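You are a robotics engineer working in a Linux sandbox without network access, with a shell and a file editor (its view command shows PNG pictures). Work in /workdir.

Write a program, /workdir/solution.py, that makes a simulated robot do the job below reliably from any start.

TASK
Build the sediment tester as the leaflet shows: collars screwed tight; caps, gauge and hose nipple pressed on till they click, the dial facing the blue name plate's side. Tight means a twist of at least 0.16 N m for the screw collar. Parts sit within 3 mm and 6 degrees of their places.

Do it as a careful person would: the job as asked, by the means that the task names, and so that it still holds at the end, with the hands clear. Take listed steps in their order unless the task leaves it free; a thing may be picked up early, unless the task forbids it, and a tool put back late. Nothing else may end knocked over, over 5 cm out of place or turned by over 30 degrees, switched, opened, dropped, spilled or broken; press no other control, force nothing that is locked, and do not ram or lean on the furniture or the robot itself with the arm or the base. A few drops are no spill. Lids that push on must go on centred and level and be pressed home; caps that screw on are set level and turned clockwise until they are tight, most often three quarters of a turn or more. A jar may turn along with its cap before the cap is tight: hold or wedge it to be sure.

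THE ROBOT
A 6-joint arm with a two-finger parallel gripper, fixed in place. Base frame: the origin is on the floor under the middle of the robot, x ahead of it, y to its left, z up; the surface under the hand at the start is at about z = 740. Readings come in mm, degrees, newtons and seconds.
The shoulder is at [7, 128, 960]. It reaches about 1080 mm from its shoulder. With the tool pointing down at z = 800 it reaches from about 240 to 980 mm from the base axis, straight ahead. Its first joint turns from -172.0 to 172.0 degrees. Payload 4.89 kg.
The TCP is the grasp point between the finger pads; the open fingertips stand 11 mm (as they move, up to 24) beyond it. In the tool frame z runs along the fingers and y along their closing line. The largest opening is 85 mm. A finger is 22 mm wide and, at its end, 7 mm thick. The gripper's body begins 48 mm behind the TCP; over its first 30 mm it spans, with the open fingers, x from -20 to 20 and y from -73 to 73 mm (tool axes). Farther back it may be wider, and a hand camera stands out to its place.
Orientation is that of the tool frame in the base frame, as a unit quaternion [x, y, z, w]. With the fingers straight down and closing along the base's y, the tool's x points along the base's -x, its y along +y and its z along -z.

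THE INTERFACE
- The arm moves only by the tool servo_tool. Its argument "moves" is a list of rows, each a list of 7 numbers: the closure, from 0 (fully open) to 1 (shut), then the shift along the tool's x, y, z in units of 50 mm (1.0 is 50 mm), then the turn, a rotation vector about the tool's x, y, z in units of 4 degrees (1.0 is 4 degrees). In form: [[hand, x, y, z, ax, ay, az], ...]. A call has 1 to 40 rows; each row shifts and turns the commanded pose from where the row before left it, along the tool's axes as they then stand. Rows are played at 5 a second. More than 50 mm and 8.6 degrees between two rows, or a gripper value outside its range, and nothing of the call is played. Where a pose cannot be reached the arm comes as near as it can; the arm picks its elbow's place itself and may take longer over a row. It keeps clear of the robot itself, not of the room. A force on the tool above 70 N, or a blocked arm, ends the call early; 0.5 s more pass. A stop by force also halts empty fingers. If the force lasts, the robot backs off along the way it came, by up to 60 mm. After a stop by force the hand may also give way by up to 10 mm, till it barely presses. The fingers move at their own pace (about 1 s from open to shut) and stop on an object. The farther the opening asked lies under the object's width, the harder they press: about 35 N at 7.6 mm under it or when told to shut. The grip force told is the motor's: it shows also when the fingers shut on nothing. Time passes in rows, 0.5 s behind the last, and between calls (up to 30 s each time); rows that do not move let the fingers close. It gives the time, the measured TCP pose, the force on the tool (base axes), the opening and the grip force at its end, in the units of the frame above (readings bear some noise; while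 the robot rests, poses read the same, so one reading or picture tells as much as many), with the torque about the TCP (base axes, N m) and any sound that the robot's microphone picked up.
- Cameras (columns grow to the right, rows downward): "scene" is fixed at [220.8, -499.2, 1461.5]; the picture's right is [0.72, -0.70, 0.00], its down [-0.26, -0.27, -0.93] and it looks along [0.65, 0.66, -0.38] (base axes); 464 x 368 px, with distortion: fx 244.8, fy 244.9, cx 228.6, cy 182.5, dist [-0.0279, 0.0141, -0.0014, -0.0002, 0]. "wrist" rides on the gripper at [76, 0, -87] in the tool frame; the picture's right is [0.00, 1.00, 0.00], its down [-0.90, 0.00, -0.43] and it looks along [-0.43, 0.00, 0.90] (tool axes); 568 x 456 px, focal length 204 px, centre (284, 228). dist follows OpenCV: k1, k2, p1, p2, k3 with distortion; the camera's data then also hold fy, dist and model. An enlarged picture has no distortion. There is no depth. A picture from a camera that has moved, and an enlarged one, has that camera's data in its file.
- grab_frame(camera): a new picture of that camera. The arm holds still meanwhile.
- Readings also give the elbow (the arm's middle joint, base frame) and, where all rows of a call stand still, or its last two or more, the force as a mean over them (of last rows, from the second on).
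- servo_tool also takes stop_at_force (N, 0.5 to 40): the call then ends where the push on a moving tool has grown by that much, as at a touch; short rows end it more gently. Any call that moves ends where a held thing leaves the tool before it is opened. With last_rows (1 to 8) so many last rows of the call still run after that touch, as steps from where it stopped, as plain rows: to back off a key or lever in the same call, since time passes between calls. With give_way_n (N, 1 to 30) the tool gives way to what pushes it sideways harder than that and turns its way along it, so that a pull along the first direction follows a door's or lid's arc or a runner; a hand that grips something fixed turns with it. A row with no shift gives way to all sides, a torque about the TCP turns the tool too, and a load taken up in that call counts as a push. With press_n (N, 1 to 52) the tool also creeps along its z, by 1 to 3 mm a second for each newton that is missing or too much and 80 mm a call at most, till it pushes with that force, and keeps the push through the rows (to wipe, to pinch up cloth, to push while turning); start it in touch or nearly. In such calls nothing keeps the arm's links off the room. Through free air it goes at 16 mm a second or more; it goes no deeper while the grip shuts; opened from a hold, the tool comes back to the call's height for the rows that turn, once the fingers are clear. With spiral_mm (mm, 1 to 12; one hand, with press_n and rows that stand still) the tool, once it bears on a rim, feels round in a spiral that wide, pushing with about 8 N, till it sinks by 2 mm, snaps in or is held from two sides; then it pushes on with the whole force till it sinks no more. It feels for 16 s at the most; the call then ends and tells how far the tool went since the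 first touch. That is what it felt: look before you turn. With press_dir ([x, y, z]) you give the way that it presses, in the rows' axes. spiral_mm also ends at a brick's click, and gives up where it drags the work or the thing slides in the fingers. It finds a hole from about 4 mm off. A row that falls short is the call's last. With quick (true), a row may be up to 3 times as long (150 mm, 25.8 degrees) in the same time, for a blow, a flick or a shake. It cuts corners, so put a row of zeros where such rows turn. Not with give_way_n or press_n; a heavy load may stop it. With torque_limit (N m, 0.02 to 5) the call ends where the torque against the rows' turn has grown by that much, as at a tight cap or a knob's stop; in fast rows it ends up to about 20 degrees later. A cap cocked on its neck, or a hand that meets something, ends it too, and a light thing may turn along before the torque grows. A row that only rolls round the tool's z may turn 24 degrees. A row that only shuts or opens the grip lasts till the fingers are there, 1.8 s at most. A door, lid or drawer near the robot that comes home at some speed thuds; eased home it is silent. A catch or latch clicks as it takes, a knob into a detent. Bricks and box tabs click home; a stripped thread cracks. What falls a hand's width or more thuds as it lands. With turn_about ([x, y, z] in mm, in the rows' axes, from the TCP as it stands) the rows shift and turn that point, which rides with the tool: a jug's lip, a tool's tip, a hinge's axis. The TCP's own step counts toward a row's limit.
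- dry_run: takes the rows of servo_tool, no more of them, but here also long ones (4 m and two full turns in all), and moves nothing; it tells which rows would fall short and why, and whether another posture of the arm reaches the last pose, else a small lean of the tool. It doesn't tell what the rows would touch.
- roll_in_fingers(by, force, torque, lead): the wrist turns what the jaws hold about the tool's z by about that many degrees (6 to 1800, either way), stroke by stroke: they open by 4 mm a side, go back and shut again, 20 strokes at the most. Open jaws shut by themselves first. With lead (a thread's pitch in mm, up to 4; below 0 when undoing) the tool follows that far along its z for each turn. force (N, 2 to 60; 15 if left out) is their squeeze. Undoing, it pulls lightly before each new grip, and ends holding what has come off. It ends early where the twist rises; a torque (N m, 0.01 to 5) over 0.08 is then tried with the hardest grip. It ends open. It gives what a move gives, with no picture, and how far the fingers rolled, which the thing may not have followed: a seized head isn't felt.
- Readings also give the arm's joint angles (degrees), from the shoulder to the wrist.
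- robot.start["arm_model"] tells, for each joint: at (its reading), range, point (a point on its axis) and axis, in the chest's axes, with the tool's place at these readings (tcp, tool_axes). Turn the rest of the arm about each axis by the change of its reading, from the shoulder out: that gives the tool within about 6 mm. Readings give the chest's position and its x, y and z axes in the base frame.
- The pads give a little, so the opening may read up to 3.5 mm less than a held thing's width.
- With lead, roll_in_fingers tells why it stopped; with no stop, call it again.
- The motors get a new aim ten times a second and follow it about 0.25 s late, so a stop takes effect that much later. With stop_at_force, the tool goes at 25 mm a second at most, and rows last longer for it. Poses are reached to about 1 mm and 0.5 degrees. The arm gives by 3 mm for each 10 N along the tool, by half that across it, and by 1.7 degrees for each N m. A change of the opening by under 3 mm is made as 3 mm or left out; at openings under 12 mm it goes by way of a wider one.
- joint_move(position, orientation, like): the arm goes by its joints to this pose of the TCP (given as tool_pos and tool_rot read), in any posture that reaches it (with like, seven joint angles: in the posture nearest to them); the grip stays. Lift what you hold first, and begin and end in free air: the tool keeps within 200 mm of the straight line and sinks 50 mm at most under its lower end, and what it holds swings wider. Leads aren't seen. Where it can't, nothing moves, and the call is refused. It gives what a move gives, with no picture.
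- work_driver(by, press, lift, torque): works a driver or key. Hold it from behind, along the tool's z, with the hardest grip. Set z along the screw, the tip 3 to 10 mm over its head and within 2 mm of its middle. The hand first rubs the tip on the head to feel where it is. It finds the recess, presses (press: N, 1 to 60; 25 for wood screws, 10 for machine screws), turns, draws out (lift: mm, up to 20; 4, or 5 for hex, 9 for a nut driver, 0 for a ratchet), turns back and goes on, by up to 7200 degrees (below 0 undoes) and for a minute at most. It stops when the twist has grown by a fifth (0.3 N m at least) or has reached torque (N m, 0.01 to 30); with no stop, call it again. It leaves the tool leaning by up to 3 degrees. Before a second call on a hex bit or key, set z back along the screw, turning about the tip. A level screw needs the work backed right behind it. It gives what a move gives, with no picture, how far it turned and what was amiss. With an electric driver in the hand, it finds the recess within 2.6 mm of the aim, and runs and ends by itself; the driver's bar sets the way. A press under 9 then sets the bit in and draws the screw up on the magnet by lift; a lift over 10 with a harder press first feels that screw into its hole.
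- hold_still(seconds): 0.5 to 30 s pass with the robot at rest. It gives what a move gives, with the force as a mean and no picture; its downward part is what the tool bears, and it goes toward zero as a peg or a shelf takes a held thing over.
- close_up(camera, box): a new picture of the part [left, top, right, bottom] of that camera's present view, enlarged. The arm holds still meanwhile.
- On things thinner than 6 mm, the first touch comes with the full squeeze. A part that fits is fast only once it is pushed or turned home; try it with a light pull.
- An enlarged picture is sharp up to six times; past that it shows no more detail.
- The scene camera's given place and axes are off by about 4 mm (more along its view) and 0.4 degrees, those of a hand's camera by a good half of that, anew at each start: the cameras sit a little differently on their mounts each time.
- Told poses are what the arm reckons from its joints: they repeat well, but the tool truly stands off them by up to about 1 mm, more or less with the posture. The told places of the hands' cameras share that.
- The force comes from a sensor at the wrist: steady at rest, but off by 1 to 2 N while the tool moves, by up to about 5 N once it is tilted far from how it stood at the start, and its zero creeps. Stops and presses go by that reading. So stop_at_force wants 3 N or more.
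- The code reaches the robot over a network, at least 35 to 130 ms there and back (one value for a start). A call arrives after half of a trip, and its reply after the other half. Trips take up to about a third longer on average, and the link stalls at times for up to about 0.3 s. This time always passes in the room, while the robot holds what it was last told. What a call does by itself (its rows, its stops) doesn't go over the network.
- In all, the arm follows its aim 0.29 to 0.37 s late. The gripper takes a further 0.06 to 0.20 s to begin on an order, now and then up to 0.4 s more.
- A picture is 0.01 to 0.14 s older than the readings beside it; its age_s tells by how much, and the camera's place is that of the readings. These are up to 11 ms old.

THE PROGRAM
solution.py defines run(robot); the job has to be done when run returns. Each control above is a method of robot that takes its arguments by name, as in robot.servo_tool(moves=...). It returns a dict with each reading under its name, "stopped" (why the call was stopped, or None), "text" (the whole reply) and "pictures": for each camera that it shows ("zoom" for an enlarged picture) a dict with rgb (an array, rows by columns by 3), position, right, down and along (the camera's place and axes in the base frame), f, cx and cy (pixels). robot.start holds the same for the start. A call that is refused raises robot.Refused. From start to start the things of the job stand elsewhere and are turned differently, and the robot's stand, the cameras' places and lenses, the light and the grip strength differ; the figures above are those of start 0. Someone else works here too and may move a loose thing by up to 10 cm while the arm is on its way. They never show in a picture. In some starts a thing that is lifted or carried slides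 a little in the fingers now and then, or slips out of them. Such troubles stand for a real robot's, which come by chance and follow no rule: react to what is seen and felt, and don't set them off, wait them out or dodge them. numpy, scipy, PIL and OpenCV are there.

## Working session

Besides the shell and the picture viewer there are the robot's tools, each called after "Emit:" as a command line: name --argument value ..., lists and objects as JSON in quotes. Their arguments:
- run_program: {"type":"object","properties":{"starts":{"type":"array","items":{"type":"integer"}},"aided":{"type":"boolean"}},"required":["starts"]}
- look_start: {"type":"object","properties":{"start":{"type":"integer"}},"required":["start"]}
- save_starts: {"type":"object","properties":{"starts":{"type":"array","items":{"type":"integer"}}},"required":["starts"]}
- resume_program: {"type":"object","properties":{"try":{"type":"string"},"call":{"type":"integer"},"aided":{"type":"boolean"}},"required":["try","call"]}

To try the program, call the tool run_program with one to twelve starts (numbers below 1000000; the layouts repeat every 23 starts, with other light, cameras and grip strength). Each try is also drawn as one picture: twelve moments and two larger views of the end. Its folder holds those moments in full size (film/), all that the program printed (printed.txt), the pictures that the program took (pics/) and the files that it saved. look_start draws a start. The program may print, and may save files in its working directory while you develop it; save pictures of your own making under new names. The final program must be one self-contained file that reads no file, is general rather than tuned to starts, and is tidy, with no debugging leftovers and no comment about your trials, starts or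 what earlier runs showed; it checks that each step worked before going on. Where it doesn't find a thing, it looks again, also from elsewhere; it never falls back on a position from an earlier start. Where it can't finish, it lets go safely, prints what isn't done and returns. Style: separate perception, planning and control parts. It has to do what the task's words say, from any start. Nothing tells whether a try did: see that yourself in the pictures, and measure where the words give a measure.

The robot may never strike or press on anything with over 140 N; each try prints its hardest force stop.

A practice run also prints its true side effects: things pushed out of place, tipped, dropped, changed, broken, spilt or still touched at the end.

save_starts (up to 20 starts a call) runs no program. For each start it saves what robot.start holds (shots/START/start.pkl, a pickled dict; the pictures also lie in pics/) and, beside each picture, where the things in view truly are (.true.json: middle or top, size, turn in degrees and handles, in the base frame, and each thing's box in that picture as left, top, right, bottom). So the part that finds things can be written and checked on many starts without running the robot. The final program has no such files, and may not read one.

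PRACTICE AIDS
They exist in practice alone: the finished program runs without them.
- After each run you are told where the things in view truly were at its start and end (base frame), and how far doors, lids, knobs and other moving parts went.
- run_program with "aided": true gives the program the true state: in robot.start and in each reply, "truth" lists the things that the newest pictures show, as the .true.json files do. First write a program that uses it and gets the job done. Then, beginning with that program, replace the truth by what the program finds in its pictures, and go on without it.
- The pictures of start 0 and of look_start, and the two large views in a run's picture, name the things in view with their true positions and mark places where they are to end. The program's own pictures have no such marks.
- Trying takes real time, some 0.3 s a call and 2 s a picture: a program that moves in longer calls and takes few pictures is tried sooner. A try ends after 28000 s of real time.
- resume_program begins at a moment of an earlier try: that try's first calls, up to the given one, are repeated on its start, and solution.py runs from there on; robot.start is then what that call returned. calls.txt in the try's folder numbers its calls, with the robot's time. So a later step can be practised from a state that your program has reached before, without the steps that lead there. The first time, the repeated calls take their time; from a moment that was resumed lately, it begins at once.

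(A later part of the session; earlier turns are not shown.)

```bash
cd /workdir && cat src/60*.py src/70*.py
```

```text
# =============================================================================
# The job
# =============================================================================

class Surveyor:
    """Takes the camera round the bench and keeps the scene up to date."""

    HEIGHT, FIELD = 415.0, 640.0
    LIKELY, PLAIN, CERTAIN = 0.35, 0.44, 0.6

    def __init__(self, pilot):
        self.pilot, self.camera, self.scene = pilot, pilot.camera, pilot.scene
        self.dismissed, self.upsets = [], []

    def overview(self, point, height=HEIGHT):
        """A picture of the bench around a point, or None where the arm cannot get."""
        point = np.array([point[0], point[1], self.scene.bench])
        yaws = bearing(point - self.pilot.linkage.base) + np.array([-15, 0, 15])
        for slant in (10, 18, 26, 34):
            if self.pilot.go_to_see(point, height / np.cos(np.radians(slant)), [slant], yaws=yaws):
                return self.camera.view(point, self.FIELD * height / self.HEIGHT)
        return None

    def find_fixtures(self):
        """Sweeps over the bench, from the middle outward, till both boards and the manifold are found."""
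        base, scene = self.pilot.linkage.base, self.scene
        scene.things = []
        for radius, swing in itertools.product((700, 520), (0, 22, 44, -22, 66, -44, 88)):
            view = self.overview(base + radius * heading(swing))
            for guess in find_fixtures(view, scene, self.LIKELY) if view else []:
                view = self.overview(guess.middle)
                for thing in find_fixtures(view, scene, self.PLAIN) if view else []:
                    if norm(thing.middle - guess.middle) < 50:
                        scene.things.append(thing)
                        scene.grey = bench_grey(view) if scene.grey is None or thing.kind is MANIFOLD else scene.grey
            if not scene.missing(FIXTURES):
                return
        raise Trouble("cannot find the " + " or the ".join(kind.name for kind in scene.missing(FIXTURES)))

    def check_fixture(self, view, fixture):
        """Notes where a board or the manifold stands now."""
        found, merit = find_fixture(view, fixture.kind, self.scene)
        if merit > self.PLAIN and norm(flat(found.middle - fixture.middle)) > 5:
            self.scene.move_fixture(fixture, found.pose)
        if not any(seat.part for seat in self.scene.seats) or fixture.kind in BOARDS:
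            level = placed(fixture.pose, [*fixture.pose[:2, 3], self.scene.bench])
            fixture.pose = fit_model([view], fixture.kind.model, level, LEVEL_FIT, reach=6).pose

    def examine(self, ray, colour, without=()):
        """Enlarges the view along a ray. Returns the likeliest part there, its merit and the picture."""
        scene, (eye, way) = self.scene, ray
        point = eye + way * (scene.bench + 25 - eye[2]) / way[2]
        kinds = [kind for kind in PARTS if (kind.colour == colour if colour in HUES else kind.colour not in HUES)]
        view = self.camera.view(point, 130)
        return (*identify(view, ray, kinds, scene.grounds(*ray), scene.near(point, without), scene.grey), view)

    def confirm(self, thing, first_view):
        """Whether a doubtful part shows at the same place from another side; the two views then fix its pose."""
        scene, middle = self.scene, thing.middle
        seen_along = bearing(middle - first_view.eye)
        open_side = sum((unit(flat(other.middle - middle)) for other in scene.near(middle, [thing])), np.zeros(3))
        yaws = [yaw for yaw in range(0, 360, 15) if abs(wrap(yaw - seen_along)) > 45 and heading(yaw) @ open_side >= 0]
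        if not self.pilot.go_to_see(middle, 230, (25, 10), yaws=yaws):
            return True
        eye = carry(self.pilot.arm.pose, self.camera.mount[:3, 3])
        found, merit, view = self.examine((eye, middle - eye), thing.kind.colour, [thing])
        if merit < self.LIKELY or found.kind is not thing.kind or (norm(found.middle - middle) > 5 and merit < self.CERTAIN):
            return False
        thing.pose = refit([view, first_view], thing.kind, found.pose, scene.near(middle, [thing]), 1.0)
        return True

    def scan(self, point, kinds=PARTS, height=HEIGHT, enough=99):
        """Looks around a point for missing parts of these kinds, till it has found enough."""
        scene, view = self.scene, self.overview(point, height)
        if view is None:
            return
        for fixture in scene.of(*FIXTURES):
            if norm(fixture.pose[:2, 3] - point[:2]) < 100:
                self.check_fixture(view, fixture)
        tried, doubtful, misses = list(self.dismissed), [], 0
        while misses < 3 and enough:
            colours = [kind.colour if kind.colour in HUES else None for kind in scene.missing(kinds)]
            spots = [(view.at_height(pixel, scene.bench + 20), pixel, colour)
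                     for pixel, colour in find_spots(view, scene.things, scene.bench) if colour in colours]
            spots = [s for s in spots if norm((s[0] - point)[:2]) < 0.62 * height and all(norm(s[0] - t) > 15 for t in tried)]
            if not spots:
                break
            spot, pixel, colour = spots[0]
            tried.append(spot)
            thing, merit, close_view = self.examine((view.eye, view.rays(pixel)), colour)
            if merit > self.LIKELY and scene.missing([thing.kind]) and has_room(thing, scene.near(thing.middle)):
                scene.things.append(thing)
                enough -= thing.kind in kinds
                if merit < self.CERTAIN and colour is None:
                    doubtful.append((thing, close_view, spot))
            else:
                misses += 1
        scene.bare = np.vstack([scene.bare, find_bare_bench(view, scene.things, scene.bench)])
        for thing, close_view, spot in doubtful:
            if not self.confirm(thing, close_view):
                scene.things.remove(thing)
                self.dismissed.append(spot)

    def calibrate(self):
        """Finds the error of the camera's told pose, and the bench's height, from views all round a pad."""
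        pilot, scene = self.pilot, self.scene
        for attempt in range(5):
            self.scan(scene.of(PAD_BOARD)[0].middle + 30 * attempt * heading(120 * attempt), [PAD], enough=1)
            if not scene.of(PAD):
                continue
            pad = scene.of(PAD)[0]
            outward, views = bearing(pad.middle - pilot.linkage.base), []
            for yaw, lean, slant in ((0, 25, 28), (0, -25, 25), (-90, 0, 0), (-90, 0, 36), (0, 0, 0), (80, 0, 36), (80, 0, 0)):
                if pilot.go_to_see(pad.middle, 175, [slant], yaws=outward + yaw + np.array([-15, 0, 15]), lean=lean):
                    views.append(self.camera.view(pad.middle, 65))
            error, pose, misfit = camera_error(views, PAD.model, pad.pose)
            scene.things = scene.of(*FIXTURES)
            bench = pose[2, 3] - PAD.perch - BOARD_TOP
            if misfit < 1.5 and abs(bench - scene.bench) < 6:
                self.camera.error, scene.bench = self.camera.error @ error, bench
                return
        raise Trouble("cannot calibrate the camera on a pad")

    def find_parts(self, kinds=PARTS):
        """Looks over the boards and the manifold, then all round them, till no part of these kinds is missing."""
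        scene, self.dismissed = self.scene, []
        for reach, height in ((0, self.HEIGHT), (150, 340), (260, self.HEIGHT)):
            for kind, side in itertools.product(FIXTURES, (0, 90, 180, 270) if reach else (0,)):
                if scene.missing(kinds):
                    self.scan(carry(scene.of(kind)[0].pose, reach * heading(side)), height=height)

    def sight(self, thing):
        """Looks from where the hand is whether a loose part still lies about there, and notes its pose."""
        scene, view = self.scene, self.camera.view(thing.middle, 130)
        neighbours = scene.near(thing.middle, [thing])
        found = Thing(thing.kind, refit([view], thing.kind, thing.pose, neighbours, 5))
        merit = likeness(view, found, neighbours, scene.grey)
        if merit < self.LIKELY:
            ray = view.eye, thing.middle - view.eye
            found, merit = identify(view, ray, [thing.kind], scene.grounds(*ray), neighbours, scene.grey)
        if merit < self.LIKELY - 0.07:
            self.lose(thing, thing.middle)
            raise Trouble("it is no longer where it was")
        thing.pose = found.pose

    def lose(self, thing, point):
        """Notes that a part has gone from about a point."""
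        self.scene.things.remove(thing)
        if thing.seat:
            thing.seat.vacate()
        self.upsets.append(point)

    def find_again(self, kind):
        """Looks around where things were not as expected, and all over the bench if no part of this kind is left."""
        scene = self.scene
        while self.upsets:
            point, self.dismissed = self.upsets.pop(), []
            self.scan(min(scene.of(*FIXTURES), key=lambda fixture: fixture.blocks[0].distance(point)).middle)
            for reach, side in ((0, 0), (120, 0), (120, 120), (120, 240)):
                if scene.missing():
                    self.scan(point + reach * heading(side), height=340)
        if all(thing.seat for thing in scene.of(kind)):
            self.find_parts([kind])

    def survey(self):
        self.find_fixtures()
        self.calibrate()
        self.scan(self.scene.of(MANIFOLD)[0].middle)
        self.scene.seats = seats_on(self.scene.of(MANIFOLD)[0])
        self.find_parts()


SQUEEZE = 14.0


class Handler:
    """Takes parts up and sets them down."""

    SEEN, SLACK = 0.25, 4.0

    def __init__(self, pilot, planner, surveyor):
        self.pilot, self.planner, self.surveyor = pilot, planner, surveyor
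        self.arm, self.camera, self.scene = pilot.arm, pilot.camera, pilot.scene
        self.transfer = None

    def approach(self, tool):
        """Brings the fingers in along their own line, feeling for anything in the way."""
        self.pilot.move([backed(tool, 35), backed(tool, 7)], step=5, rest=0, stop_at_force=7)
        self.pilot.move([tool], step=2, stop_at_force=5)

    def withdraw(self, opening):
        self.arm.grip(opening)
        self.pilot.carried = None
        self.pilot.move([backed(self.arm.aim, 12), backed(self.arm.aim)], step=13, rest=2)

    def nip(self, thing, width):
        """Catches a flat pad with the fingers' corners on the top that it lies on. Returns its pose in the tool frame."""
        arm = self.arm
        for under in (2, 2.6, 1.5) * 2:
            arm.grip(width + 4.5)
            arm.touch(-7 * Z, 3, step=0.6)
            arm.grip(width - under)
            held = inverse(arm.pose) @ thing.pose
            arm.follow([shifted(arm.aim, 4 * Z)], step=1)
            if arm.squeeze > 1.5:
                return held
        raise Trouble("the fingers slide off it")

    def take(self, transfer):
        """Takes a part up as planned. Returns False if it lies otherwise than the plan supposed."""
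        pilot, arm, thing = self.pilot, self.arm, transfer.thing
        pilot.go(backed(transfer.take.tool), transfer.take.opening)
        planned = thing.pose
        self.surveyor.sight(thing)
        tool = thing.pose @ inverse(planned) @ transfer.take.tool
        gap = pilot.room(thing).clearance([tool], transfer.take.opening)[0]
        if norm(tool[:3, 3] - transfer.take.tool[:3, 3]) > 4 or norm(rotation_between(tool, transfer.take.tool)) > 6 or gap < 0.3:
            return False
        self.approach(tool)
        if isinstance(transfer.grip, Nip):
            pilot.held = self.nip(thing, transfer.grip.width)
        else:
            arm.grip(transfer.grip.width - (3 if thing.kind is PAD else SQUEEZE))
            pilot.held = inverse(arm.pose) @ thing.pose
        pilot.carried, self.transfer = thing, transfer
        pilot.check_hold()
        pilot.move([shifted(arm.aim, LIFT * Z)], step=7, rest=0)
        return True

    def look_in_hand(self, view):
        pilot = self.pilot
        held, merit = find_in_hand(view, pilot.carried.kind, pilot.held)
        if merit > self.SEEN:
            pilot.held = held

    def look_at_base(self, seat, views, reach):
        """Fixes the pose of what a seat's part goes onto."""
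        base, pilot = seat.base, self.pilot
        company = [thing for thing in seat.stack.values() if thing is not base and base.kind is SUPPORT]
        blockers = blockers_of(self.scene.near(base.top, [base, *company, pilot.carried, *self.scene.of(MANIFOLD)]))
        views[-1].hiders = [(pilot.carried.kind.model, views[-1].tool @ pilot.held)]
        pose, merit = find_standing(views, base, blockers, reach, company=company)
        if merit < self.SEEN:
            self.surveyor.upsets.append(base.top)
            raise Trouble("cannot make out the %s" % base.kind.name)
        base.pose = pose

    def hover(self, places, stop):
        """Brings the held part over its place, looking at both. Returns the part's goal and the stop to leave it at."""
        pilot, seat, kind = self.pilot, places.seat, self.pilot.carried.kind
        goal, views = stop.tool @ pilot.held, []
        offset = goal[:3, 3] - seat.pose[:3, 3] if seat else None
        if seat and pilot.go_past(seat.base.top, stop.tool):
            views.append(self.camera.view(seat.base.top, 75))
            self.look_at_base(seat, views, 6)
            goal = placed(goal, seat.pose[:3, 3] + offset)
        for _ in range(3):
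            tool = goal @ inverse(pilot.held)
            pilot.go(shifted(tool, places.rise * Z))
            middle = carry(self.arm.pose @ pilot.held, kind.model.middle)
            view = self.camera.view(middle - 10 * Z, kind.model.span + 45)
            self.look_in_hand(view)
            if seat:
                self.look_at_base(seat, views + [view], 1 if views else 6)
                goal = placed(goal, seat.pose[:3, 3] + offset)
            moved = inverse(tool) @ goal @ inverse(pilot.held)
            if norm(moved[:3, 3]) < 3 and norm(rotation_between(np.eye(4), moved)) < 4:
                break
        return goal

    def lower(self, goal, entry, drift):
        """Lets the held part down by feel, drifting sideways. Returns whether it came down to about its goal."""
        pilot, arm = self.pilot, self.arm
        above = shifted(goal, (entry + 2) * Z) @ inverse(pilot.held)
        pilot.move([above], step=5, rest=0, stop_at_force=7)
        arm.settle(above, pilot.held[:3, 3])
        arm.touch(drift - (entry + 10) * Z)
        pilot.check_hold()
        return carry(arm.pose, pilot.held[:3, 3])[2] - goal[2, 3] < self.SLACK

    def leave(self, places, stop):
        """Sets the held part down in one of the places and lets go."""
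        pilot, arm, thing, seat = self.pilot, self.arm, self.pilot.carried, places.seat
        for attempt in range(8):
            goal = self.hover(places, stop)
            aim = shifted(goal, 0.7 * (attempt > 1) * heading(120 * attempt + 60 * (attempt > 4)))
            drift = flat(seat.site.pose[:3, 3] - goal[:3, 3]) if seat and seat.kind is COLLAR else np.zeros(3)
            if self.lower(aim, seat.fitting.entry if seat else 4, drift):
                thing.pose = arm.pose @ pilot.held
                if thing.kind is PAD:
                    arm.grip(self.transfer.grip.width + 1.5)
                return self.withdraw(stop.opening)
            pilot.move([placed(arm.aim, [*arm.aim[:2, 3], stop.tool[2, 3] + places.rise])], step=8, rest=0)
            stop = Stop(goal @ inverse(pilot.held), stop.opening, stop.cost)
        raise Trouble("it does not go down into its place")

    def free_hand(self):
        """After a step has failed: notes a part that slipped, puts back one that is still held, and backs away."""
        pilot, arm, thing = self.pilot, self.arm, self.pilot.carried
        arm.rest(1.0)
        if thing is not None and arm.holds:
            home = thing.pose @ inverse(pilot.held)
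            arm.follow([shifted(arm.aim, LIFT * Z)], step=7)
            pilot.go(shifted(home, LIFT * Z))
            arm.touch(-(LIFT + 2) * Z)
            thing.pose = arm.pose @ pilot.held
            return self.withdraw(self.transfer.take.opening)
        if thing is not None:
            pilot.carried = None
            self.surveyor.lose(thing, carry(arm.pose @ pilot.held, thing.kind.model.middle))
        if arm.holds:
            arm.grip(arm.opening + 8)
        room = pilot.room()
        if room.clearance([arm.aim], arm.opening)[0] < 20:
            ways = [backed(arm.aim), shifted(arm.aim, STAND_OFF * Z)]
            gaps = room.clearance([blend(arm.aim, way, 0.3) for way in ways], arm.opening)
            arm.follow([ways[int(np.argmax(gaps))]], step=13, stop_at_force=15)


class Assembler:
    """Fills the seats one after another, checking each step and trying again where one fails."""

    TRIES = 16

    def __init__(self, robot):
        self.scene = Scene()
        self.pilot = Pilot(robot, self.scene)
        self.arm, self.camera = self.pilot.arm, self.pilot.camera
        self.surveyor, self.planner = Surveyor(self.pilot), Planner(self.scene, self.pilot.linkage)
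        self.handler = Handler(self.pilot, self.planner, self.surveyor)
        self.troubled = False

    def inspect(self, seat, thing):
        """Looks from where the hand is how a part sits. Returns its shift from the seat's pose."""
        view = self.camera.view(thing.middle, thing.kind.model.span + 35)
        blockers = blockers_of(self.scene.near(thing.middle, [thing, *self.scene.of(MANIFOLD)]))
        pose, merit = find_standing([view], thing, blockers, 3, sway=2)
        if merit < Handler.SEEN:
            self.surveyor.lose(thing, thing.middle)
            raise Trouble("it is not in its place")
        thing.pose = pose
        return pose[:3, 3] - seat.pose[:3, 3]

    def move_part(self, seat):
        """Moves a loose part into the seat, or else to where it can be taken better."""
        self.surveyor.find_again(seat.kind)
        transfer = self.planner.next_transfer(seat)
        if transfer is None:
            raise Trouble("none lies where it can be taken")
        if not self.handler.take(transfer):
            return
        thing = transfer.thing
        self.handler.leave(transfer.places, transfer.leave)
        if transfer.places.final:
            if thing.kind is PAD:
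                thing.pose = seat.pose
            shift = self.inspect(seat, thing)
            if norm(shift[:2]) > 2.5 or thing.tilt > 6:
                raise Trouble("it sits askew")
            thing.seat, seat.stack[thing.kind] = seat, thing

    def upright_tool(self, thing, point, opening, yaws=range(0, 360, 15)):
        """The handiest tool pose that has the fingertips straight down at a point on a fitted part."""
        tools = np.array([tool_down(point + fingertip(opening) * Z, yaw) for yaw in yaws])
        stop = best_stop(self.pilot.room(thing), tools, stop_costs(self.pilot.linkage, tools, STAND_OFF), opening, LIFT, 25)
        if stop is None:
            raise Trouble("there is no room for the hand")
        return stop.tool

    def tighten(self, seat):
        """Screws a collar down stroke by stroke, then by small steps till the twist shows that it is tight."""
        pilot, arm, collar = self.pilot, self.arm, seat.part
        width, opening = 55.5, 63.0
        axis = seat.site.pose[:2, 3]
        for stroke in range(7):
            tool = tool_down([*axis, collar.top[2] - 5.5 + fingertip(width)], 0)
            tool = pilot.linkage.rolled(tool, -150)
            if stroke:
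                roll = pilot.linkage.roll(arm.aim)
                pilot.move([pilot.linkage.rolled(tool, angle) for angle in np.linspace(roll, -150, 5)], swing=7.5)
            else:
                pilot.go(backed(tool), opening)
                self.handler.approach(tool)
            arm.grip(width - SQUEEZE)
            if not arm.holds:
                raise Trouble("the fingers miss the collar")
            height, running = arm.position[2], True
            while running and pilot.linkage.roll(arm.pose) < 100:
                running = arm.follow([arm.aim @ turn(Z, 60)], swing=8, press_n=5, torque_limit=0.25)
            while not running and arm.twist < 0.28 and pilot.linkage.roll(arm.pose) < 160:
                arm.follow([arm.aim @ turn(Z, 3)], swing=3)
            twist = arm.twist
            collar.pose = shifted(collar.pose, (arm.position[2] - height) * Z)
            arm.grip(opening)
            arm.aim = arm.pose.copy()
            if twist >= 0.28:
                pilot.move([backed(arm.aim, 70)], step=13, rest=2)
                if self.inspect(seat, collar)[2] > -4:
                    raise Trouble("it binds before it is down")
                seat.base.pose = placed(seat.site.pose, [*axis, seat.base.pose[2, 3]])
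                return
        raise Trouble("it does not get tight")

    def check_dial(self, seat):
        """Looks at the gauge in its port from the front or the back; if it faces away, it counts as loose again."""
        gauge = seat.part
        yaws = bearing(gauge.pose[:3, 1]) + np.array([-25, 0, 25, 155, 180, 205])
        if self.pilot.go_to_see(gauge.middle, 220, (35, 25), yaws):
            if faces_away(self.camera.view(gauge.middle, 110), gauge.pose):
                gauge.pose = gauge.pose @ turn(Z, 180)
                seat.vacate()
                raise Trouble("its dial faces the wrong way")

    def turn_true(self, seat):
        """Takes the gauge by its faces and turns it in its port till the dial faces the name plate's side."""
        pilot, arm, gauge = self.pilot, self.arm, seat.part
        yaw = bearing(gauge.pose[:3, 0])
        tool = self.upright_tool(gauge, carry(gauge.pose, 27 * Z), 18, [yaw, yaw + 180])
        pilot.go(backed(tool), 30)
        self.handler.approach(tool)
        arm.grip(18 - SQUEEZE)
        if not arm.holds:
            raise Trouble("the fingers miss the gauge")
        upright = with_axis(gauge.pose[:3, 3], Z, gauge.pose[:3, 0])
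        gauge.pose = placed(seat.pose, [*seat.pose[:2, 3], gauge.pose[2, 3]])
        arm.follow([gauge.pose @ inverse(upright) @ tool], swing=3, stop_at_force=20)
        self.handler.withdraw(30)

    def press_home(self, seat):
        """Pushes a part down with the shut fingers till it clicks, and feels how high it then stands."""
        pilot, arm, part = self.pilot, self.arm, seat.part
        top = np.array([*part.top[:2], seat.pose[2, 3] + part.kind.top])
        yaws = bearing(seat.pose[:3, 0]) + np.arange(0, 360, 180 if part.kind is GAUGE else 15)
        tool = self.upright_tool(part, top, 0, yaws)
        pilot.go(backed(tool, 25), 0)
        clicks = arm.clicks
        for force in (26, 38):
            pilot.move([backed(tool, 7)], step=6)
            arm.touch(-30 * Z, force)
            pilot.move([backed(tool, 4)], step=4)
            arm.touch(-9 * Z, 3, step=0.6)
            proud = arm.position[2] - tool[2, 3]
            if arm.clicks > clicks or proud < 0.7:
                pilot.move([backed(tool)], step=13, rest=2)
                part.pose = placed(part.pose, seat.pose[:3, 3])
                self.inspect(seat, part)
                return
        raise Trouble("it does not click")

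    def fasten(self, seat):
        if seat.kind is COLLAR:
            self.tighten(seat)
        if seat.kind is GAUGE:
            self.check_dial(seat)
            self.turn_true(seat)
        if seat.kind in PUSH_FITS:
            self.press_home(seat)

    def fill(self, seat):
        """One more go at a seat."""
        if seat.part is None:
            self.move_part(seat)
        if seat.part is not None:
            self.fasten(seat)
            seat.done = True

    def rise(self):
        """Takes the hand straight up, well clear of everything."""
        top = placed(self.arm.aim, [*self.arm.position[:2], self.scene.bench + 330])
        self.arm.follow([self.pilot.linkage.within_reach(top)], step=25)

    def prepare(self):
        self.rise()
        self.surveyor.survey()

    def attempt(self, name, step, *arguments):
        """Does a step, first getting the hand free if the last one has failed."""
        try:
            if self.troubled:
                self.handler.free_hand()
            self.troubled = False
            step(*arguments)
        except (Trouble, self.arm.robot.Refused) as trouble:
            print("%s: %s" % (name, trouble))
            self.troubled = True

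    def build(self):
        """Works through the seats till all are filled or one of them fails again and again."""
        for _ in range(3):
            if not self.scene.seats:
                self.attempt("survey", self.prepare)
        while self.scene.open_seats and self.scene.open_seats[0].tries < self.TRIES:
            seat = self.scene.open_seats[0]
            seat.tries += 1
            self.attempt(seat.kind.name, self.fill, seat)

    def finish(self):
        """Leaves the hand empty and clear of the tester."""
        self.attempt("backing away", self.rise)
        if self.arm.holds:
            self.arm.grip(self.arm.opening + 12)


def run(robot):
    assembler = Assembler(robot)
    assembler.build()
    assembler.finish()
    scene = assembler.scene
    left = [seat.kind.name for seat in scene.open_seats] if scene.seats else [kind.name for kind in PARTS]
    print("Not fitted: %s." % ", ".join(left) if left else "The tester is built.")
```

```bash
cd /workdir && cat dev/debug.py dev/mk.py dev/plan.py dev/lg.sh dev/idv.py dev/off.py dev/reid.py dev/bench_id.py build.sh
```

```text
# ---- development hooks ----
import pickle, os, builtins, time, base64, traceback
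_log = open('log.txt', 'a')
np.set_printoptions(precision=2, suppress=True, linewidth=170)
def log(*a):
    builtins.print(*a, file=_log); _log.flush()
def print(*a):
    builtins.print('#%d' % _calls[0], *a); log('PRINT', *a)
_KEYS = ('t','tool_pos','tool_rot','wrist_force','wrist_torque','grip_width','finger_force','joint angles','elbow',"joints allow a turn about the tool's z of",'chest position','chest axes','mean force')
_calls = [0]; _views = [0]; _cur = {}
_note = Arm.note
def _n(self, r):
    _note(self, r)
    extra = [l.replace('; the commanded pose is now the measured one', '')[:110] for l in r['text'].split('\n') if l.split(':')[0] not in _KEYS]
    log('   #%d t%.0f' % (_calls[0], r['t']), self.position, 'F', np.round(self.force, 1), 'Tw %.2f' % self.twist, 'w', r['grip_width'], r['finger_force'], *extra)
    return r
Arm.note = _n
_view = Camera.view
def _v(self, *a, **k):
    v = _view(self, *a, **k); _views[0] += 1; v.id = _views[0]
    os.makedirs('v', exist_ok=True)
    pickle.dump(dict(png=cv2.imencode('.png', v.rgb)[1], pose=v.pose, f=v.f, c=v.centre + .5, tool=v.tool, w=v.opening, error=self.error, call=_calls[0]), open('v/%03d.pkl' % v.id, 'wb'))
    log('   view', v.id)
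    return v
Camera.view = _v
class Spy:
    def __init__(s, r): s._r = r; s.start = r.start
    def __getattr__(s, n):
        f = getattr(s._r, n)
        if n in ('Refused',): return f
        def g(**k):
            _calls[0] += 1
            if _calls[0] - _cur.get('call', 0) > BUDGET: raise KeyError('too many calls, stop for development')
            return f(**k)
        return g
def brief(t):
    if t is None: return None
    return '%s %s tilt %.0f dir %.0f' % (t.kind.name, np.round(t.middle, 1), t.tilt, bearing(t.pose[:3, 2] if t.tilt > 5 else t.pose[:3, 0]))
def _rec(view, **k):
    with open('v/%03d.rec' % view.id, 'ab') as f: pickle.dump(k, f)
def _bl(blockers):
    names = {id(k.model): k.name for k in PARTS + FIXTURES + (BOSS, PORT)}
    return [(names[id(m)], p) for m, p in blockers]
_identify = identify
def identify(view, ray, kinds, grounds, neighbours, grey):
    t0 = time.process_time(); t, m = _identify(view, ray, kinds, grounds, neighbours, grey)
    log('IDENT v%d' % view.id, brief(t), 'merit %.2f' % m, '%.1fs' % (time.process_time() - t0))
    _rec(view, f='identify', ray=ray, kinds=[k.name for k in kinds], grounds=grounds, merit=m, kind=t and t.kind.name, pose=t and t.pose, near=_bl(blockers_of(neighbours)), grey=grey)
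    return t, m
_ff = find_fixture
def find_fixture(view, kind, bench):
    t, m = _ff(view, kind, bench); log('FIX v%d' % view.id, kind.name, brief(t), '%.2f' % m); return t, m
_ce = camera_error
def camera_error(views, model, pose):
    e, p, m = _ce(views, model, pose); log('CAL', len(views), e[:3, 3], rotation_between(np.eye(4), e), p[:3, 3], m); return e, p, m
_fs = find_standing
def find_standing(views, thing, blockers, reach, **k):
    p, m = _fs(views, thing, blockers, reach, **k)
    log('STAND v%d' % views[-1].id, thing.kind.name, p[:3, 3], 'd', p[:3, 3] - thing.pose[:3, 3], 'axis', np.degrees(p[:2, 2]).round(1), 'yaw %.1f m %.2f' % (bearing(p[:3, 0]), m))
    for v in views: _rec(v, f='stand', kind=thing.kind.name, guess=thing.pose, pose=p, merit=m, near=_bl(blockers), reach=reach, company=_bl(blockers_of(k.get('company', ()))), views=[w.id for w in views])
    return p, m
_fh = find_in_hand
def find_in_hand(view, kind, held):
    h, m = _fh(view, kind, held)
    log('HAND v%d' % view.id, kind.name, h[:3, 3], 'd', h[:3, 3] - held[:3, 3], 'rot', (held[:3, :3] @ rotation_between(held, h)).round(1), 'm %.2f' % m)
    _rec(view, f='hand', kind=kind.name, held=held, pose=view.tool @ h, merit=m)
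    return h, m
_sight = Surveyor.sight
def _s(self, thing):
    old = thing.pose; _lk.clear()
    try: _sight(self, thing)
    finally:
        log('SIGHT v%d' % _views[0], brief(thing), 'd', thing.pose[:3, 3] - old[:3, 3], 'rot %.1f' % norm(rotation_between(old, thing.pose)), 'm %.2f' % (_lk[0][0] if _lk else -1))
        if _lk: _rec(_lk[0][1], f='sight', kind=thing.kind.name, guess=old, pose=_lk[0][2], merit=_lk[0][0], near=_bl(blockers_of(self.scene.near(thing.middle, [thing]))), grey=self.scene.grey)
Surveyor.sight = _s
_likeness = likeness; _lk = []
def likeness(view, thing, *a):
    m = _likeness(view, thing, *a)
    if not _lk: _lk.append((m, view, thing.pose))
    return m
_nt = Planner.next_transfer
def _t(self, seat):
    t0 = time.process_time(); p = _nt(self, seat)
    d = lambda st: 'lean %.0f roll %.0f open %.0f c %.1f' % (angle_between(st.tool[:3, 2], -Z), self.linkage.roll(st.tool), st.opening, st.cost)
    log('PLAN %.1fs' % (time.process_time() - t0), *([brief(p.thing), 'seat' if p.places.final else 'port' if p.places.seat else 'park', p.held[:3, 3].round(), p.held[:3, 2].round(1), '|', d(p.take), '|', d(p.leave)] if p else ['NONE']))
    return p
Planner.next_transfer = _t
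_lower = Handler.lower
def _l(self, goal, *a):
    ok = _lower(self, goal, *a); log('LOWER', ok, carry(self.arm.pose, self.pilot.held[:3, 3]) - goal[:3, 3], 'F', self.arm.force); return ok
Handler.lower = _l
KINDS = {k.name: k for k in PARTS + FIXTURES + (BOSS, PORT)}
def dump(a, name):
    sc = a.scene; idx = lambda s: a.scene.seats.index(s) if s else None
    pickle.dump(dict(bench=sc.bench, grey=sc.grey, bare=sc.bare.astype(np.float32), things=[(t.kind.name, t.pose, idx(t.seat)) for t in sc.things],
                     sites=[next(iter(s.stack.values())).pose for s in a.scene.seats], error=a.camera.error, mount=a.camera.mount, sightings=a.camera.sightings,
                     aim=a.arm.aim, closure=a.arm.closure, calls=_calls[0], views=_views[0], link=a.pilot.linkage.__dict__, cam=(a.camera.f, a.camera.centre, a.camera.size)), open(name + '.pkl', 'wb'))
_fin = Assembler.finish
def _fi(self):
    if self.scene.seats: dump(self, 'end')
    _fin(self)
Assembler.finish = _fi
_fill = Assembler.fill
def _f(self, seat):
    i = self.scene.seats.index(seat)
    if seat.tries == 1: dump(self, 's%02d' % i)
    _cur['call'] = _calls[0]
    log('SEAT', i, seat.kind.name, 'try', seat.tries, 'call', _calls[0], time.strftime('%H:%M:%S'), 'cpu %.0f' % time.process_time())
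    if i >= LAST or seat.tries > TRIES: raise KeyError('stop for development')
    _fill(self, seat)
Assembler.fill = _f
FIRST, LAST, TRIES, STATE, BUDGET = 0, 99, 99, None, 300
_run = run
def run(robot):
    t0 = time.time(); spy = Spy(robot)
    if STATE:
        d = pickle.loads(base64.b64decode(STATE)); _calls[0], _views[0] = d['calls'], d['views']; _cur['call'] = _calls[0]
        Linkage.__init__ = lambda s, start: s.__dict__.update(d['link'])
        def cam(s, robot, arm):
            s.robot, s.arm, s.error, s.mount, s.sightings = robot, arm, d['error'], d['mount'], d['sightings']; s.f, s.centre, s.size = d['cam']
        Camera.__init__ = cam
        if 'tool_pos' not in spy.start: spy.start = spy.hold_still(seconds=.5)
        def prepare(a):
            sc = a.scene; sc.bench, sc.grey, sc.bare = d['bench'], d['grey'], d['bare'].astype(float)
            sc.things = [Thing(KINDS[n], p) for n, p, _ in d['things']]
            a.scene.seats = seats_on(sc.of(MANIFOLD)[0]); a.arm.aim, a.arm.closure = d['aim'], d['closure']
            for s, p in zip(a.scene.seats, d['sites']): next(iter(s.stack.values())).pose = p
            for t, (_, _, i) in zip(sc.things, d['things']):
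                if i is not None: t.seat = a.scene.seats[i]; t.seat.stack[t.kind] = t; t.seat.done = True
        Assembler.prepare = prepare
    try: _run(spy)
    except Exception as e: print(e if 'for development' in str(e) else traceback.format_exc()[-900:])
    print('views', _views[0], 'real %.0f cpu %.0f' % (time.time() - t0, time.process_time()))
"""mk.py [RUN FIRST] [last=N]: builds a dev solution.py, resuming from a saved seat"""
import sys,glob,base64,pickle,subprocess
a=[x for x in sys.argv[1:] if '=' not in x]; o=dict(x.split('=') for x in sys.argv[1:] if '=' in x)
t='LAST=%s\nTRIES=%s\n'%(o.get('last',99),o.get('tries',99))
if a:
    d=glob.glob('/workdir/runs/%s*'%a[0])[0]; raw=open(d+'/s%02d.pkl'%int(a[1]),'rb').read()
    t+='FIRST=%d\nSTATE=%r\n'%(int(a[1]),base64.b64encode(raw)); print('resume',d,'call',pickle.loads(raw)['calls'])
open('/tmp/r.py','w').write(t+(open(o['extra']).read() if 'extra' in o else ''))
subprocess.run(['/workdir/build.sh','dev/debug.py','/tmp/r.py'])
import sys,time; sys.path.insert(0,'/workdir/dev')
from off import *
K={k.name:k for k in PARTS+FIXTURES+(BOSS,PORT)}
def load(run,name='scene'):
    d=pickle.load(open(glob.glob('/workdir/runs/%s*'%run)[0]+'/%s.pkl'%name,'rb'))
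    s=Scene(); s.bench=d['bench']; s.grey=d['grey']; s.bare=d['bare']
    for n,p,seat in d['things']:
        t=Thing(K[n],p); t.seat=seat; s.things.append(t)
    return s,d
def link(n): return Linkage(pickle.load(open('/workdir/shots/%d/start.pkl'%(n%23),'rb')))
def desc(L,st):
    t=st.tool
    return 'lean %2.0f roll %4.0f open %.0f c %.1f'%(angle_between(t[:3,2],-Z),L.roll(t),st.opening,st.cost)
def simulate(s,L,only=None,show=print):
    P=Planner(s,L); ok=True
    for seat in seats_on(s.of(MANIFOLD)[0]):
        if only and seat.kind not in only:
            t=[t for t in s.of(seat.kind) if not t.seat][0]; t.pose=seat.pose; t.seat=seat; seat.stack[t.kind]=t; continue
        for n in range(5):
            t0=time.time(); p=P.next_transfer(seat)
            if not p: show(seat.kind.name,'NO PLAN'); ok=False; break
            t=p.thing
            show('%-13s %s tilt %3.0f %.1fs %s H %s %s | %s | %s'%(t.kind.name,np.round(t.middle),t.tilt,time.time()-t0,'seat' if p.places.final else 'port' if p.places.seat else 'park',np.round(p.held[:3,3]),np.round(p.held[:3,2],1),desc(L,p.take),desc(L,p.leave)))
            t.pose=p.leave.tool@p.held
            if p.places.final:
                t.seat=seat; seat.stack[t.kind]=t; t.pose=shifted(seat.pose,-5.9*Z*(t.kind is COLLAR)); break
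        else: ok=False
    return ok
if __name__=='__main__':
    s,d=load(sys.argv[1]); simulate(s,link(int(sys.argv[2])))
#!/bin/bash
# lg.sh RUN [from call] [to call] [all]: the log, without routine moves unless "all"
f=$(ls -d /workdir/runs/$1* | head -1)/log.txt
awk -v a=${2:-0} -v b=${3:-99999} -v all=$4 '/^   #/{n=substr($1,2)+0} n>=a&&n<=b{ if (all!="" || $0 !~ /^   / || $0 ~ /stopped|heard|reach/) print }' $f | grep -v '^   view' | sed 's/the force on the tool changed by as much as was asked.*/FORCE/; s/  */ /g; s/\[ /[/g; s/ \]/]/g' | cut -c1-${W:-150}
"""idv.py RUN:ids ... : crops with the fitted models drawn"""
import sys; sys.path.insert(0,'/workdir/dev')
from off import *
K={k.name:k for k in PARTS+FIXTURES+(BOSS,PORT)}
def recs(run,i):
    out=[]
    try:
        with open(glob.glob('/workdir/runs/%s*'%run)[0]+'/v/%03d.rec'%i,'rb') as f:
            while True: out.append(pickle.load(f))
    except (EOFError,FileNotFoundError): return out
if __name__=='__main__':
    ims=[]; o=dict(x.split('=') for x in sys.argv[1:] if '=' in x); size=int(o.get('size',300))
    for a in [x for x in sys.argv[1:] if '=' not in x]:
        run,ids=a.split(':')
        for i in map(int,ids.split(',')):
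            v=rv(run,i); R={r['kind']:r for r in recs(run,i) if r['kind']}
            im=draw(v,[] if 'raw' in o else [(K[k].model,r['pose']) for k,r in R.items()],sc=size/456)
            w=im.shape[1]; im=im[:,(w-size)//2:(w+size)//2].copy() if 'wide' not in o else im
            cv2.putText(im,'%d '%i+' '.join('%s %.2f'%(k[-6:],r['merit']) for k,r in R.items()),(3,13),0,.45,(0,255,255)); ims.append(im)
    sheet(ims,int(o.get('cols',min(len(ims),4))))
import sys,glob,pickle,json
G={}
exec(compile(''.join(open(f).read() for f in sorted(glob.glob('/workdir/src/*.py'))),'solution','exec'),G)
globals().update(G)
np.set_printoptions(precision=2,suppress=True,linewidth=150)
def oldview(n,d='runs/006_start0',dt=(1.5,-.8,3.1)):
    p=pickle.load(open(f'/workdir/{d}/{n}.pkl','rb')); t,R=p['tool']
    return View(p['rgb'],frame(p['position']+R@np.array(dt),np.column_stack([p['right'],p['down'],p['along']])),p['f'],p['cx'],p['cy'],frame(t,R),p['w'])
def draw(v,items,crop=None,sc=1,text=''):
    im=(255*(v.rgb[:,:,::-1]/255.)**.7).astype(np.uint8).copy()
    if sc!=1: im=cv2.resize(im,None,fx=sc,fy=sc,interpolation=cv2.INTER_CUBIC if sc>1 else cv2.INTER_AREA)
    for m,T in items:
        P,_=visible_edges(v,m,T)
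        for u in (v.project(carry(T,P))+.5)*sc-.5:
            cv2.circle(im,tuple(np.round(u*8).astype(int)),6,(0,0,255),-1,cv2.LINE_AA,3)
    if text: cv2.putText(im,text,(3,13),0,.45,(0,255,255))
    return im
def sheet(ims,cols,f='/tmp/m.png'):
    h=max(i.shape[0] for i in ims); w=max(i.shape[1] for i in ims)
    M=np.zeros(((len(ims)+cols-1)//cols*h,cols*w,3),np.uint8)
    for k,i in enumerate(ims): M[k//cols*h:k//cols*h+i.shape[0],k%cols*w:k%cols*w+i.shape[1]]=i
    cv2.imwrite(f,M)
def rv(run,i,error=None):
    d=pickle.load(open((glob.glob('/workdir/runs/%s*'%run)[0])+'/v/%03d.pkl'%i,'rb'))
    pose=d['pose'] if error is None else d['pose']@inverse(d['error'])@error
    v=View(cv2.imdecode(d['png'],1),pose,d['f'],*d['c'],d['tool'],d['w']); v.error=d['error']; v.id=i; return v
def survey(s):
    out=[]
    for f in sorted(glob.glob(f'/workdir/runs/005_start{s}/pics/*zoom.png')):
        p=json.load(open(f[:-4]+'.json')); told=Camera.told_pose(p)
        mount=frame((76,0,-87),np.column_stack([[0,1,0],[-.9035,0,-.4286],[-.4286,0,.9035]]))
        out.append(View(cv2.imread(f)[:,:,::-1].copy(),told,p['f'],p['cx'],p['cy'],told@inverse(mount),85))
    return out
"""reid.py RUN:ids : runs identify again on recorded views"""
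import sys,time; sys.path.insert(0,'/workdir/dev')
from idv import *
for a in sys.argv[1:]:
    run,ids=a.split(':')
    for i in map(int,ids.split(',')):
        v=rv(run,i); r=[r for r in recs(run,i) if r['f']=='identify'][0]; t0=time.time()
        t,m=identify(v,r['ray'],[K[k] for k in r['kinds']],r['grounds'],[Thing(K[n],p) for n,p in r['near']],r['grey'])
        print(run,i,'was',r['kind'],'%.2f'%r['merit'],'now',*([t.kind.name,t.middle.round(1),'tilt %.0f dir %.0f m %.2f'%(t.tilt,bearing(t.pose[:3,2]),m)] if t else [None]),'%.1fs'%(time.time()-t0))
import sys,time; sys.path.insert(0,'/workdir/dev')
from idv import *
from multiprocessing import Pool
cv2.setNumThreads(1)
def scene_of(o):
    d=pickle.load(open('/workdir/runs/%s/s00.pkl'%o['run'],'rb')); s=Scene(); s.bench=d['bench']; s.grey=o['r']['grey']
    near=o['r']['near']
    for n,p in near: s.add(Thing(K[n],p))
    s.things+=[Thing(K[n],p) for n,p,_ in d['things'] if K[n] in FIXTURES and n not in [x[0] for x in near]]
    return s
def work(o):
    v=rv(o['run'],o['i']); r=o['r']; t0=time.time()
    F=identify(v,r['ray'],[K[k] for k in r['kinds']],scene_of(o))
    m,t=F[0] if F else (0,None)
    T=[Thing(K[n],p) for n,p in o['all']]
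    right=t is not None and any(x.kind is t.kind and norm(x.middle-t.middle)<5 and angle_between(x.pose[:3,2],t.pose[:3,2])<12 for x in T)
    return o['run'][-1],o['i'],o['true'] and o['true'][0][-6:],t and '%s t%.0f z%.0f'%(t.kind.name[-6:],t.tilt,t.middle[2]),round(m,2),right,time.time()-t0,np.abs(v.error[:3,3]).max()>0
if __name__=='__main__':
    B=pickle.load(open('/workdir/bench/rays.pkl','rb'))
    with Pool(2) as p: R=p.map(work,B,4)
    pickle.dump(R,open('/workdir/bench/id.pkl','wb'))
    print('time',sum(r[6] for r in R)/len(R))
    P=sorted([r for r in R if r[5]],key=lambda r:r[4]); print('right',len(P),[r[:2]+r[3:5] for r in P[:14]], np.percentile([r[4] for r in P],[10,25,50,75]))
    print('missed',[r[:5]+r[7:] for r in R if r[2] and not r[5]])
    print('false',[r[:2]+r[3:5] for r in sorted([r for r in R if not r[2] and not r[5]],key=lambda r:-r[4])[:14]])
#!/bin/bash
cd /workdir; cat src/*.py "$@" > solution.py; python3 -m py_compile solution.py
```

```bash
cd /workdir && ls runs | tail -20 && ls runs/041_start1 | head -40 && W=170 dev/lg.sh 041_start1 0 120 | head -90
```

```text
030_start0
031_start0
032_start0
033_start0
034_start1
034_start6
035_start0
036_start0
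037_start0
038_start0
039_start0
040_start0
041_start1
041_start2
041_start3
041_start4
041_start5
041_start6
041_start7
041_start8
calls.txt
film
film.png
log.txt
pics
printed.txt
s00.pkl
s01.pkl
s02.pkl
s03.pkl
s04.pkl
s05.pkl
s06.pkl
s07.pkl
s08.pkl
s09.pkl
s10.pkl
s11.pkl
s12.pkl
s13.pkl
s14.pkl
s15.pkl
solution.py
v
FIX v1 pad board pad board [940.7 22.6 750.] tilt 0 dir 135 0.36
FIX v1 funnel board funnel board [929.3 34. 750.] tilt 0 dir 135 0.62
FIX v1 manifold manifold [725.3 231. 784.] tilt 0 dir -135 0.71
FIX v2 pad board None 0.00
FIX v2 funnel board funnel board [932. 32.7 750.] tilt 0 dir 135 0.66
FIX v2 manifold manifold [726.4 230.5 784.] tilt 0 dir -135 0.76
FIX v3 pad board pad board [840.6 124. 750.] tilt 0 dir 135 0.41
FIX v3 funnel board funnel board [930.4 33.9 750.] tilt 0 dir 135 0.62
FIX v4 pad board None 0.00
FIX v5 pad board pad board [422.2 503.1 750.] tilt 0 dir 45 0.58
FIX v6 pad board pad board [421.4 502.2 750.] tilt 0 dir 45 0.56
FIX v7 pad board pad board [421.9 502.6 750.] tilt 0 dir 45 0.52
IDENT v8 pad support [571. 464.2 751.9] tilt 45 dir -38 merit 0.57 2.0s
IDENT v9 None merit 0.00 2.6s
IDENT v10 pad support [398.9 475.4 779.] tilt 92 dir -112 merit 0.03 2.8s
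IDENT v11 cotton pad [374.1 455.4 771.2] tilt 0 dir 0 merit 0.88 2.7s
IDENT v12 pad support [573.1 466.6 751.9] tilt 45 dir -38 merit 1.09 2.3s
CAL 7 [2.11 -0.32 0.01] [-0.3 0.1 0.09] [373.44 458.62 769.82] 0.4838350322844152
FIX v20 manifold manifold [728.2 234.2 783.8] tilt 0 dir -135 0.79
IDENT v21 screw collar [873.1 96.4 773.8] tilt 0 dir 0 merit 0.72 0.8s
IDENT v22 filter funnel [924. 147.3 797.5] tilt 0 dir -0 merit 0.73 0.8s
IDENT v23 vacuum gauge [773.1 6.5 748.6] tilt 87 dir 103 merit 0.62 2.0s
IDENT v24 None merit 0.00 2.0s
IDENT v25 None merit 0.00 2.0s
IDENT v26 hose nipple [584. 135.8 756.9] tilt 90 dir -45 merit 0.25 3.9s
FIX v27 pad board pad board [420.4 505.7 749.8] tilt 0 dir 44 0.57
IDENT v28 dust cap [472.4 461.3 766.] tilt 0 dir -0 merit 0.72 0.6s
IDENT v29 dust cap [424.7 509.8 766.] tilt 0 dir -0 merit 0.68 0.6s
IDENT v30 dust cap [377. 558.3 766.] tilt 0 dir 0 merit 0.58 0.6s
IDENT v31 pad support [570.6 468. 751.8] tilt 45 dir -39 merit 0.84 2.3s
IDENT v32 pad support [538. 569.5 751.7] tilt 45 dir 20 merit 0.54 4.8s
IDENT v33 cotton pad [373.5 459.2 771.1] tilt 0 dir 0 merit 0.91 2.9s
IDENT v34 cotton pad [421. 410.8 771.1] tilt 0 dir 0 merit 0.92 2.9s
IDENT v35 pad support [513.6 659.1 752.2] tilt 0 dir -0 merit 1.00 2.0s
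IDENT v36 pad support [549.2 459.7 772.2] tilt 0 dir 0 merit 0.15 4.7s
IDENT v37 None merit 0.00 1.9s
IDENT v38 cotton pad [325.8 507.7 771.1] tilt 0 dir 0 merit 0.86 3.1s
IDENT v39 vacuum gauge [320.1 493.1 769.] tilt 91 dir 74 merit 0.22 4.5s
IDENT v40 pad support [537.9 568.9 751.8] tilt 45 dir 20 merit 0.91 2.3s
FIX v41 funnel board funnel board [933.5 36.6 749.8] tilt 0 dir 135 0.67
IDENT v42 screw collar [993.5 -24. 773.7] tilt 0 dir 0 merit 0.73 0.7s
IDENT v43 filter funnel [984.3 87.2 797.3] tilt 0 dir -0 merit 0.77 1.1s
IDENT v44 filter funnel [1044.5 27. 797.3] tilt 0 dir -0 merit 0.72 1.2s
IDENT v45 screw collar [933.2 36.1 773.8] tilt 0 dir -0 merit 0.75 0.8s
IDENT v46 hose nipple [827.8 -34.9 748.8] tilt 90 dir 146 merit 0.58 2.2s
IDENT v47 hose nipple [827.5 -35. 748.7] tilt 90 dir 146 merit 0.55 2.3s
SEAT 0 pad support try 1 call 68 10:25:23 cpu 76
PLAN 1.3s pad support [570.6 468. 751.8] tilt 45 dir -39 seat [1. -0. 26.] [-0.3 0. -1.] | lean 30 roll 56 open 52 c 1.8 | lean 15 roll -7 open 52 c 3.8
SIGHT v48 pad support [570.8 467.4 752.] tilt 45 dir -38 d [0.19 -0.55 0.17] rot 0.5 m 0.84
STAND v49 station [727.55 233.6 819.56] d [-0.62 -0.5 -0.31] axis [0.2 0.] yaw -135.3 m 0.70
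HAND v50 pad support [1.75 0.07 27.04] d [0.2 -0.05 -0.22] rot [0.1 0.1 -0.1] m 0.88
STAND v50 station [727.54 233.55 819.71] d [-0.01 -0.05 0.16] axis [0.5 -0.1] yaw -135.3 m 0.68
 #90 t175 [722.7 232.2 846.9] F [-0.8 0.6 0.4] Tw 0.01 w 36.8 29.5 stopped in row 15: FORCE
LOWER True [0.24 -0.05 1.55] F [-0.8 0.6 0.4]
STAND v51 pad support [728.2 233.65 820.09] d [0.41 0.02 -0.23] axis [-0.3 -0.] yaw 104.8 m 0.71
SEAT 1 pad support try 1 call 93 10:26:26 cpu 79
PLAN 0.6s pad support [537.9 568.9 751.8] tilt 45 dir 20 seat [1. -0. 26.] [-0.3 0. -1.] | lean 30 roll 15 open 52 c 2.9 | lean 15 roll -2 open 52 c 3.8
SIGHT v52 pad support [538.1 568.8 752.1] tilt 45 dir 20 d [0.19 -0.08 0.25] rot 0.4 m 0.98
STAND v53 station [791.73 296.87 819.59] d [-0.46 -0.5 -0.28] axis [0.2 -0.] yaw -135.3 m 0.68
HAND v54 pad support [1.77 0.34 27.25] d [0.01 -0.82 -0.16] rot [-1.4 -0.3 0.8] m 0.89
STAND v54 station [791.72 296.88 819.62] d [-0.01 0.01 0.03] axis [0.3 0.] yaw -135.3 m 0.68
 #107 t207 [786.5 296.5 847.1] F [-0.2 0.8 0.6] Tw 0.02 w 36.8 29.6 stopped in row 15: FORCE
LOWER True [0.28 -0.46 1.81] F [-0.2 0.8 0.6]
STAND v55 pad support [791.51 297.36 820.05] d [-0.08 -0.14 -0.23] axis [-0.3 -0.1] yaw 104.6 m 0.82
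SEAT 2 pad support try 1 call 110 10:27:11 cpu 80
PLAN 0.5s pad support [513.6 659.1 752.2] tilt 0 dir -0 seat [0. -0. 25.] [-0. 0. -1.] | lean 0 roll 1 open 52 c 0.7 | lean 0 roll 4 open 52 c 1.7
SIGHT v56 pad support [513.4 658. 752.4] tilt 0 dir -0 d [-0.13 -1.09 0.24] rot 0.1 m 1.09
STAND v57 station [663.54 170.42 819.68] d [-0.62 -0.42 -0.18] axis [0. 0.] yaw -135.3 m 0.68
HAND v58 pad support [0.71 -0.02 23.78] d [0.04 0.24 0.01] rot [0.3 -0. 0.] m 0.88
STAND v58 station [663.56 170.42 819.78] d [0.02 -0. 0.09] axis [0.2 0.] yaw -135.3 m 0.68
```

View /workdir/start0/pics/000_wrist.png

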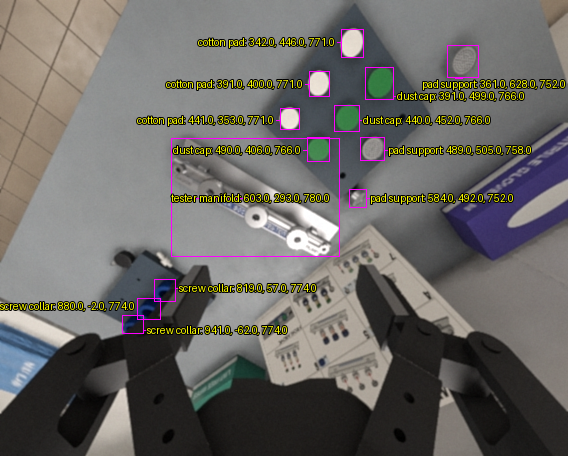

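```bash
cd /workdir && grep -h "reach" runs/041*/log.txt | cut -c1-260 | head -8; grep -h "PRINT" runs/041*/log.txt | sed 's/[0-9]\+//g' | sort | uniq -c | sort -rn | head -20; grep -h "STAND.*cotton" runs/041*/log.txt | cut -c1-120
```

```text
   #318 t650 [ 161.2  381.1 1067.3] F [ 0.1 -0.6 -0.2] Tw -0.00 w 85.1 0.0 out of reach, approached as far as the arm can: row 10 (row 10: the arm would meet the robot's body; short by 
PRINT cotton pad: a move ended early (out of reach)
   #406 t850 [ 162.6  380.5 1069.2] F [ 0.2 -0.4 -0.7] Tw -0.01 w 85.1 0.0 out of reach, approached as far as the arm can: row 10 (row 10: the arm would meet the robot's body; short by 
PRINT cotton pad: a move ended early (out of reach)
   #495 t1056 [ 160.8  382.2 1068.2] F [ 0.7 -1.  -0.2] Tw -0.02 w 85.1 0.0 out of reach, approached as far as the arm can: row 10 (row 10: the arm would meet the robot's body; short by 
PRINT cotton pad: a move ended early (out of reach)
     13 PRINT cotton pad: none lies where it can be taken
      9 PRINT vacuum gauge: cannot make out the port
      8 PRINT views  real  cpu 
      8 PRINT 'stop for development'
      6 PRINT screw collar: it does not go down into its place
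      3 PRINT vacuum gauge: it is no longer where it was
      3 PRINT cotton pad: a move ended early (out of reach)
      2 PRINT screw collar: it is no longer where it was
      1 PRINT vacuum gauge: none lies where it can be taken
      1 PRINT vacuum gauge: it is not in the fingers
      1 PRINT screw collar: it sits askew
      1 PRINT screw collar: it is not in the fingers
      1 PRINT pad support: it is no longer where it was
      1 PRINT dust cap: it is not in the fingers
      1 PRINT cotton pad: it is not in the fingers
      1 PRINT cotton pad: it is no longer where it was
STAND v63 cotton pad [728.05 233.01 829.08] d [ 0.08 -0.77 -0.41] axis [ 0.2 -0.3] yaw -135.3 m 0.72
STAND v67 cotton pad [791.75 296.76 829.51] d [ 0.23 -0.58  0.46] axis [-1.5  1.9] yaw -135.4 m 0.61
STAND v71 cotton pad [662.81 170.92 828.58] d [-0.19  0.87 -0.49] axis [-0.2 -0.8] yaw -135.3 m 0.81
STAND v72 cotton pad [559.72 346.58 829.32] d [ 0.61  0.65 -0.41] axis [-1.3 -1.5] yaw 56.8 m 0.70
STAND v97 cotton pad [510.81 271.23 829.54] d [ 0.84  0.4  -0.39] axis [-1.1 -0.2] yaw 56.8 m 0.66
STAND v65 cotton pad [731.93 297.05 829.32] d [-0.37  1.17  0.06] axis [ 0.4 -1.6] yaw -108.7 m 0.61
STAND v69 cotton pad [762.57 382.72 828.79] d [ 0.29  1.45 -0.27] axis [0.6 0.2] yaw -108.7 m 0.71
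STAND v73 cotton pad [702.2  210.41 828.74] d [-0.97 -0.48 -0.41] axis [-0.3 -1.2] yaw -108.7 m 0.77
STAND v64 cotton pad [685.05 211.3  828.49] d [ 0.69 -0.02 -0.15] axis [-1.8  0.9] yaw 0.2 m 0.64
STAND v68 cotton pad [594.19 209.69 829.33] d [-0.31 -1.19  0.88] axis [-0.1  0.8] yaw 0.2 m 0.68
STAND v72 cotton pad [773.52 210.32 827.88] d [-0.32 -1.25 -0.16] axis [-0.3  0.2] yaw 0.2 m 0.66
STAND v185 cotton pad [699.22 360.7  829.45] d [ 0.69  0.71 -0.  ] axis [-0.1  1.3] yaw -129.8 m 0.57
STAND v189 cotton pad [755.71 428.34 829.67] d [-0.13 -0.94  0.34] axis [-0.7  1. ] yaw -129.8 m 0.69
STAND v193 cotton pad [639.78 291.81 830.01] d [-0.53  0.93  1.05] axis [-0.  -1.3] yaw -129.8 m 0.61
STAND v67 cotton pad [657.18 371.41 828.69] d [ 0.08  0.06 -0.7 ] axis [-0.1  0.2] yaw 31.5 m 0.77
STAND v63 cotton pad [710.89 361.02 829.88] d [0.44 0.03 0.21] axis [-2.5  0.6] yaw -36.1 m 0.59
STAND v67 cotton pad [639.   413.36 828.66] d [ 0.73 -0.09 -0.32] axis [-0.4 -0.3] yaw -36.1 m 0.68
STAND v71 cotton pad [783.41 308.1  829.43] d [ 0.36  0.64 -0.24] axis [-2.6 -0.8] yaw -36.1 m 0.67
STAND v159 cotton pad [687.45 337.65 829.36] d [-0.02 -1.    0.11] axis [0.2 0.4] yaw 103.2 m 0.74
STAND v185 cotton pad [709.27 248.54 828.86] d [ 0.74 -1.65  0.11] axis [-0.   0.8] yaw 103.2 m 0.62
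STAND v189 cotton pad [666.26 425.51 828.69] d [ 0.03 -0.48 -0.18] axis [ 0.  -0.1] yaw 103.2 m 0.66
```

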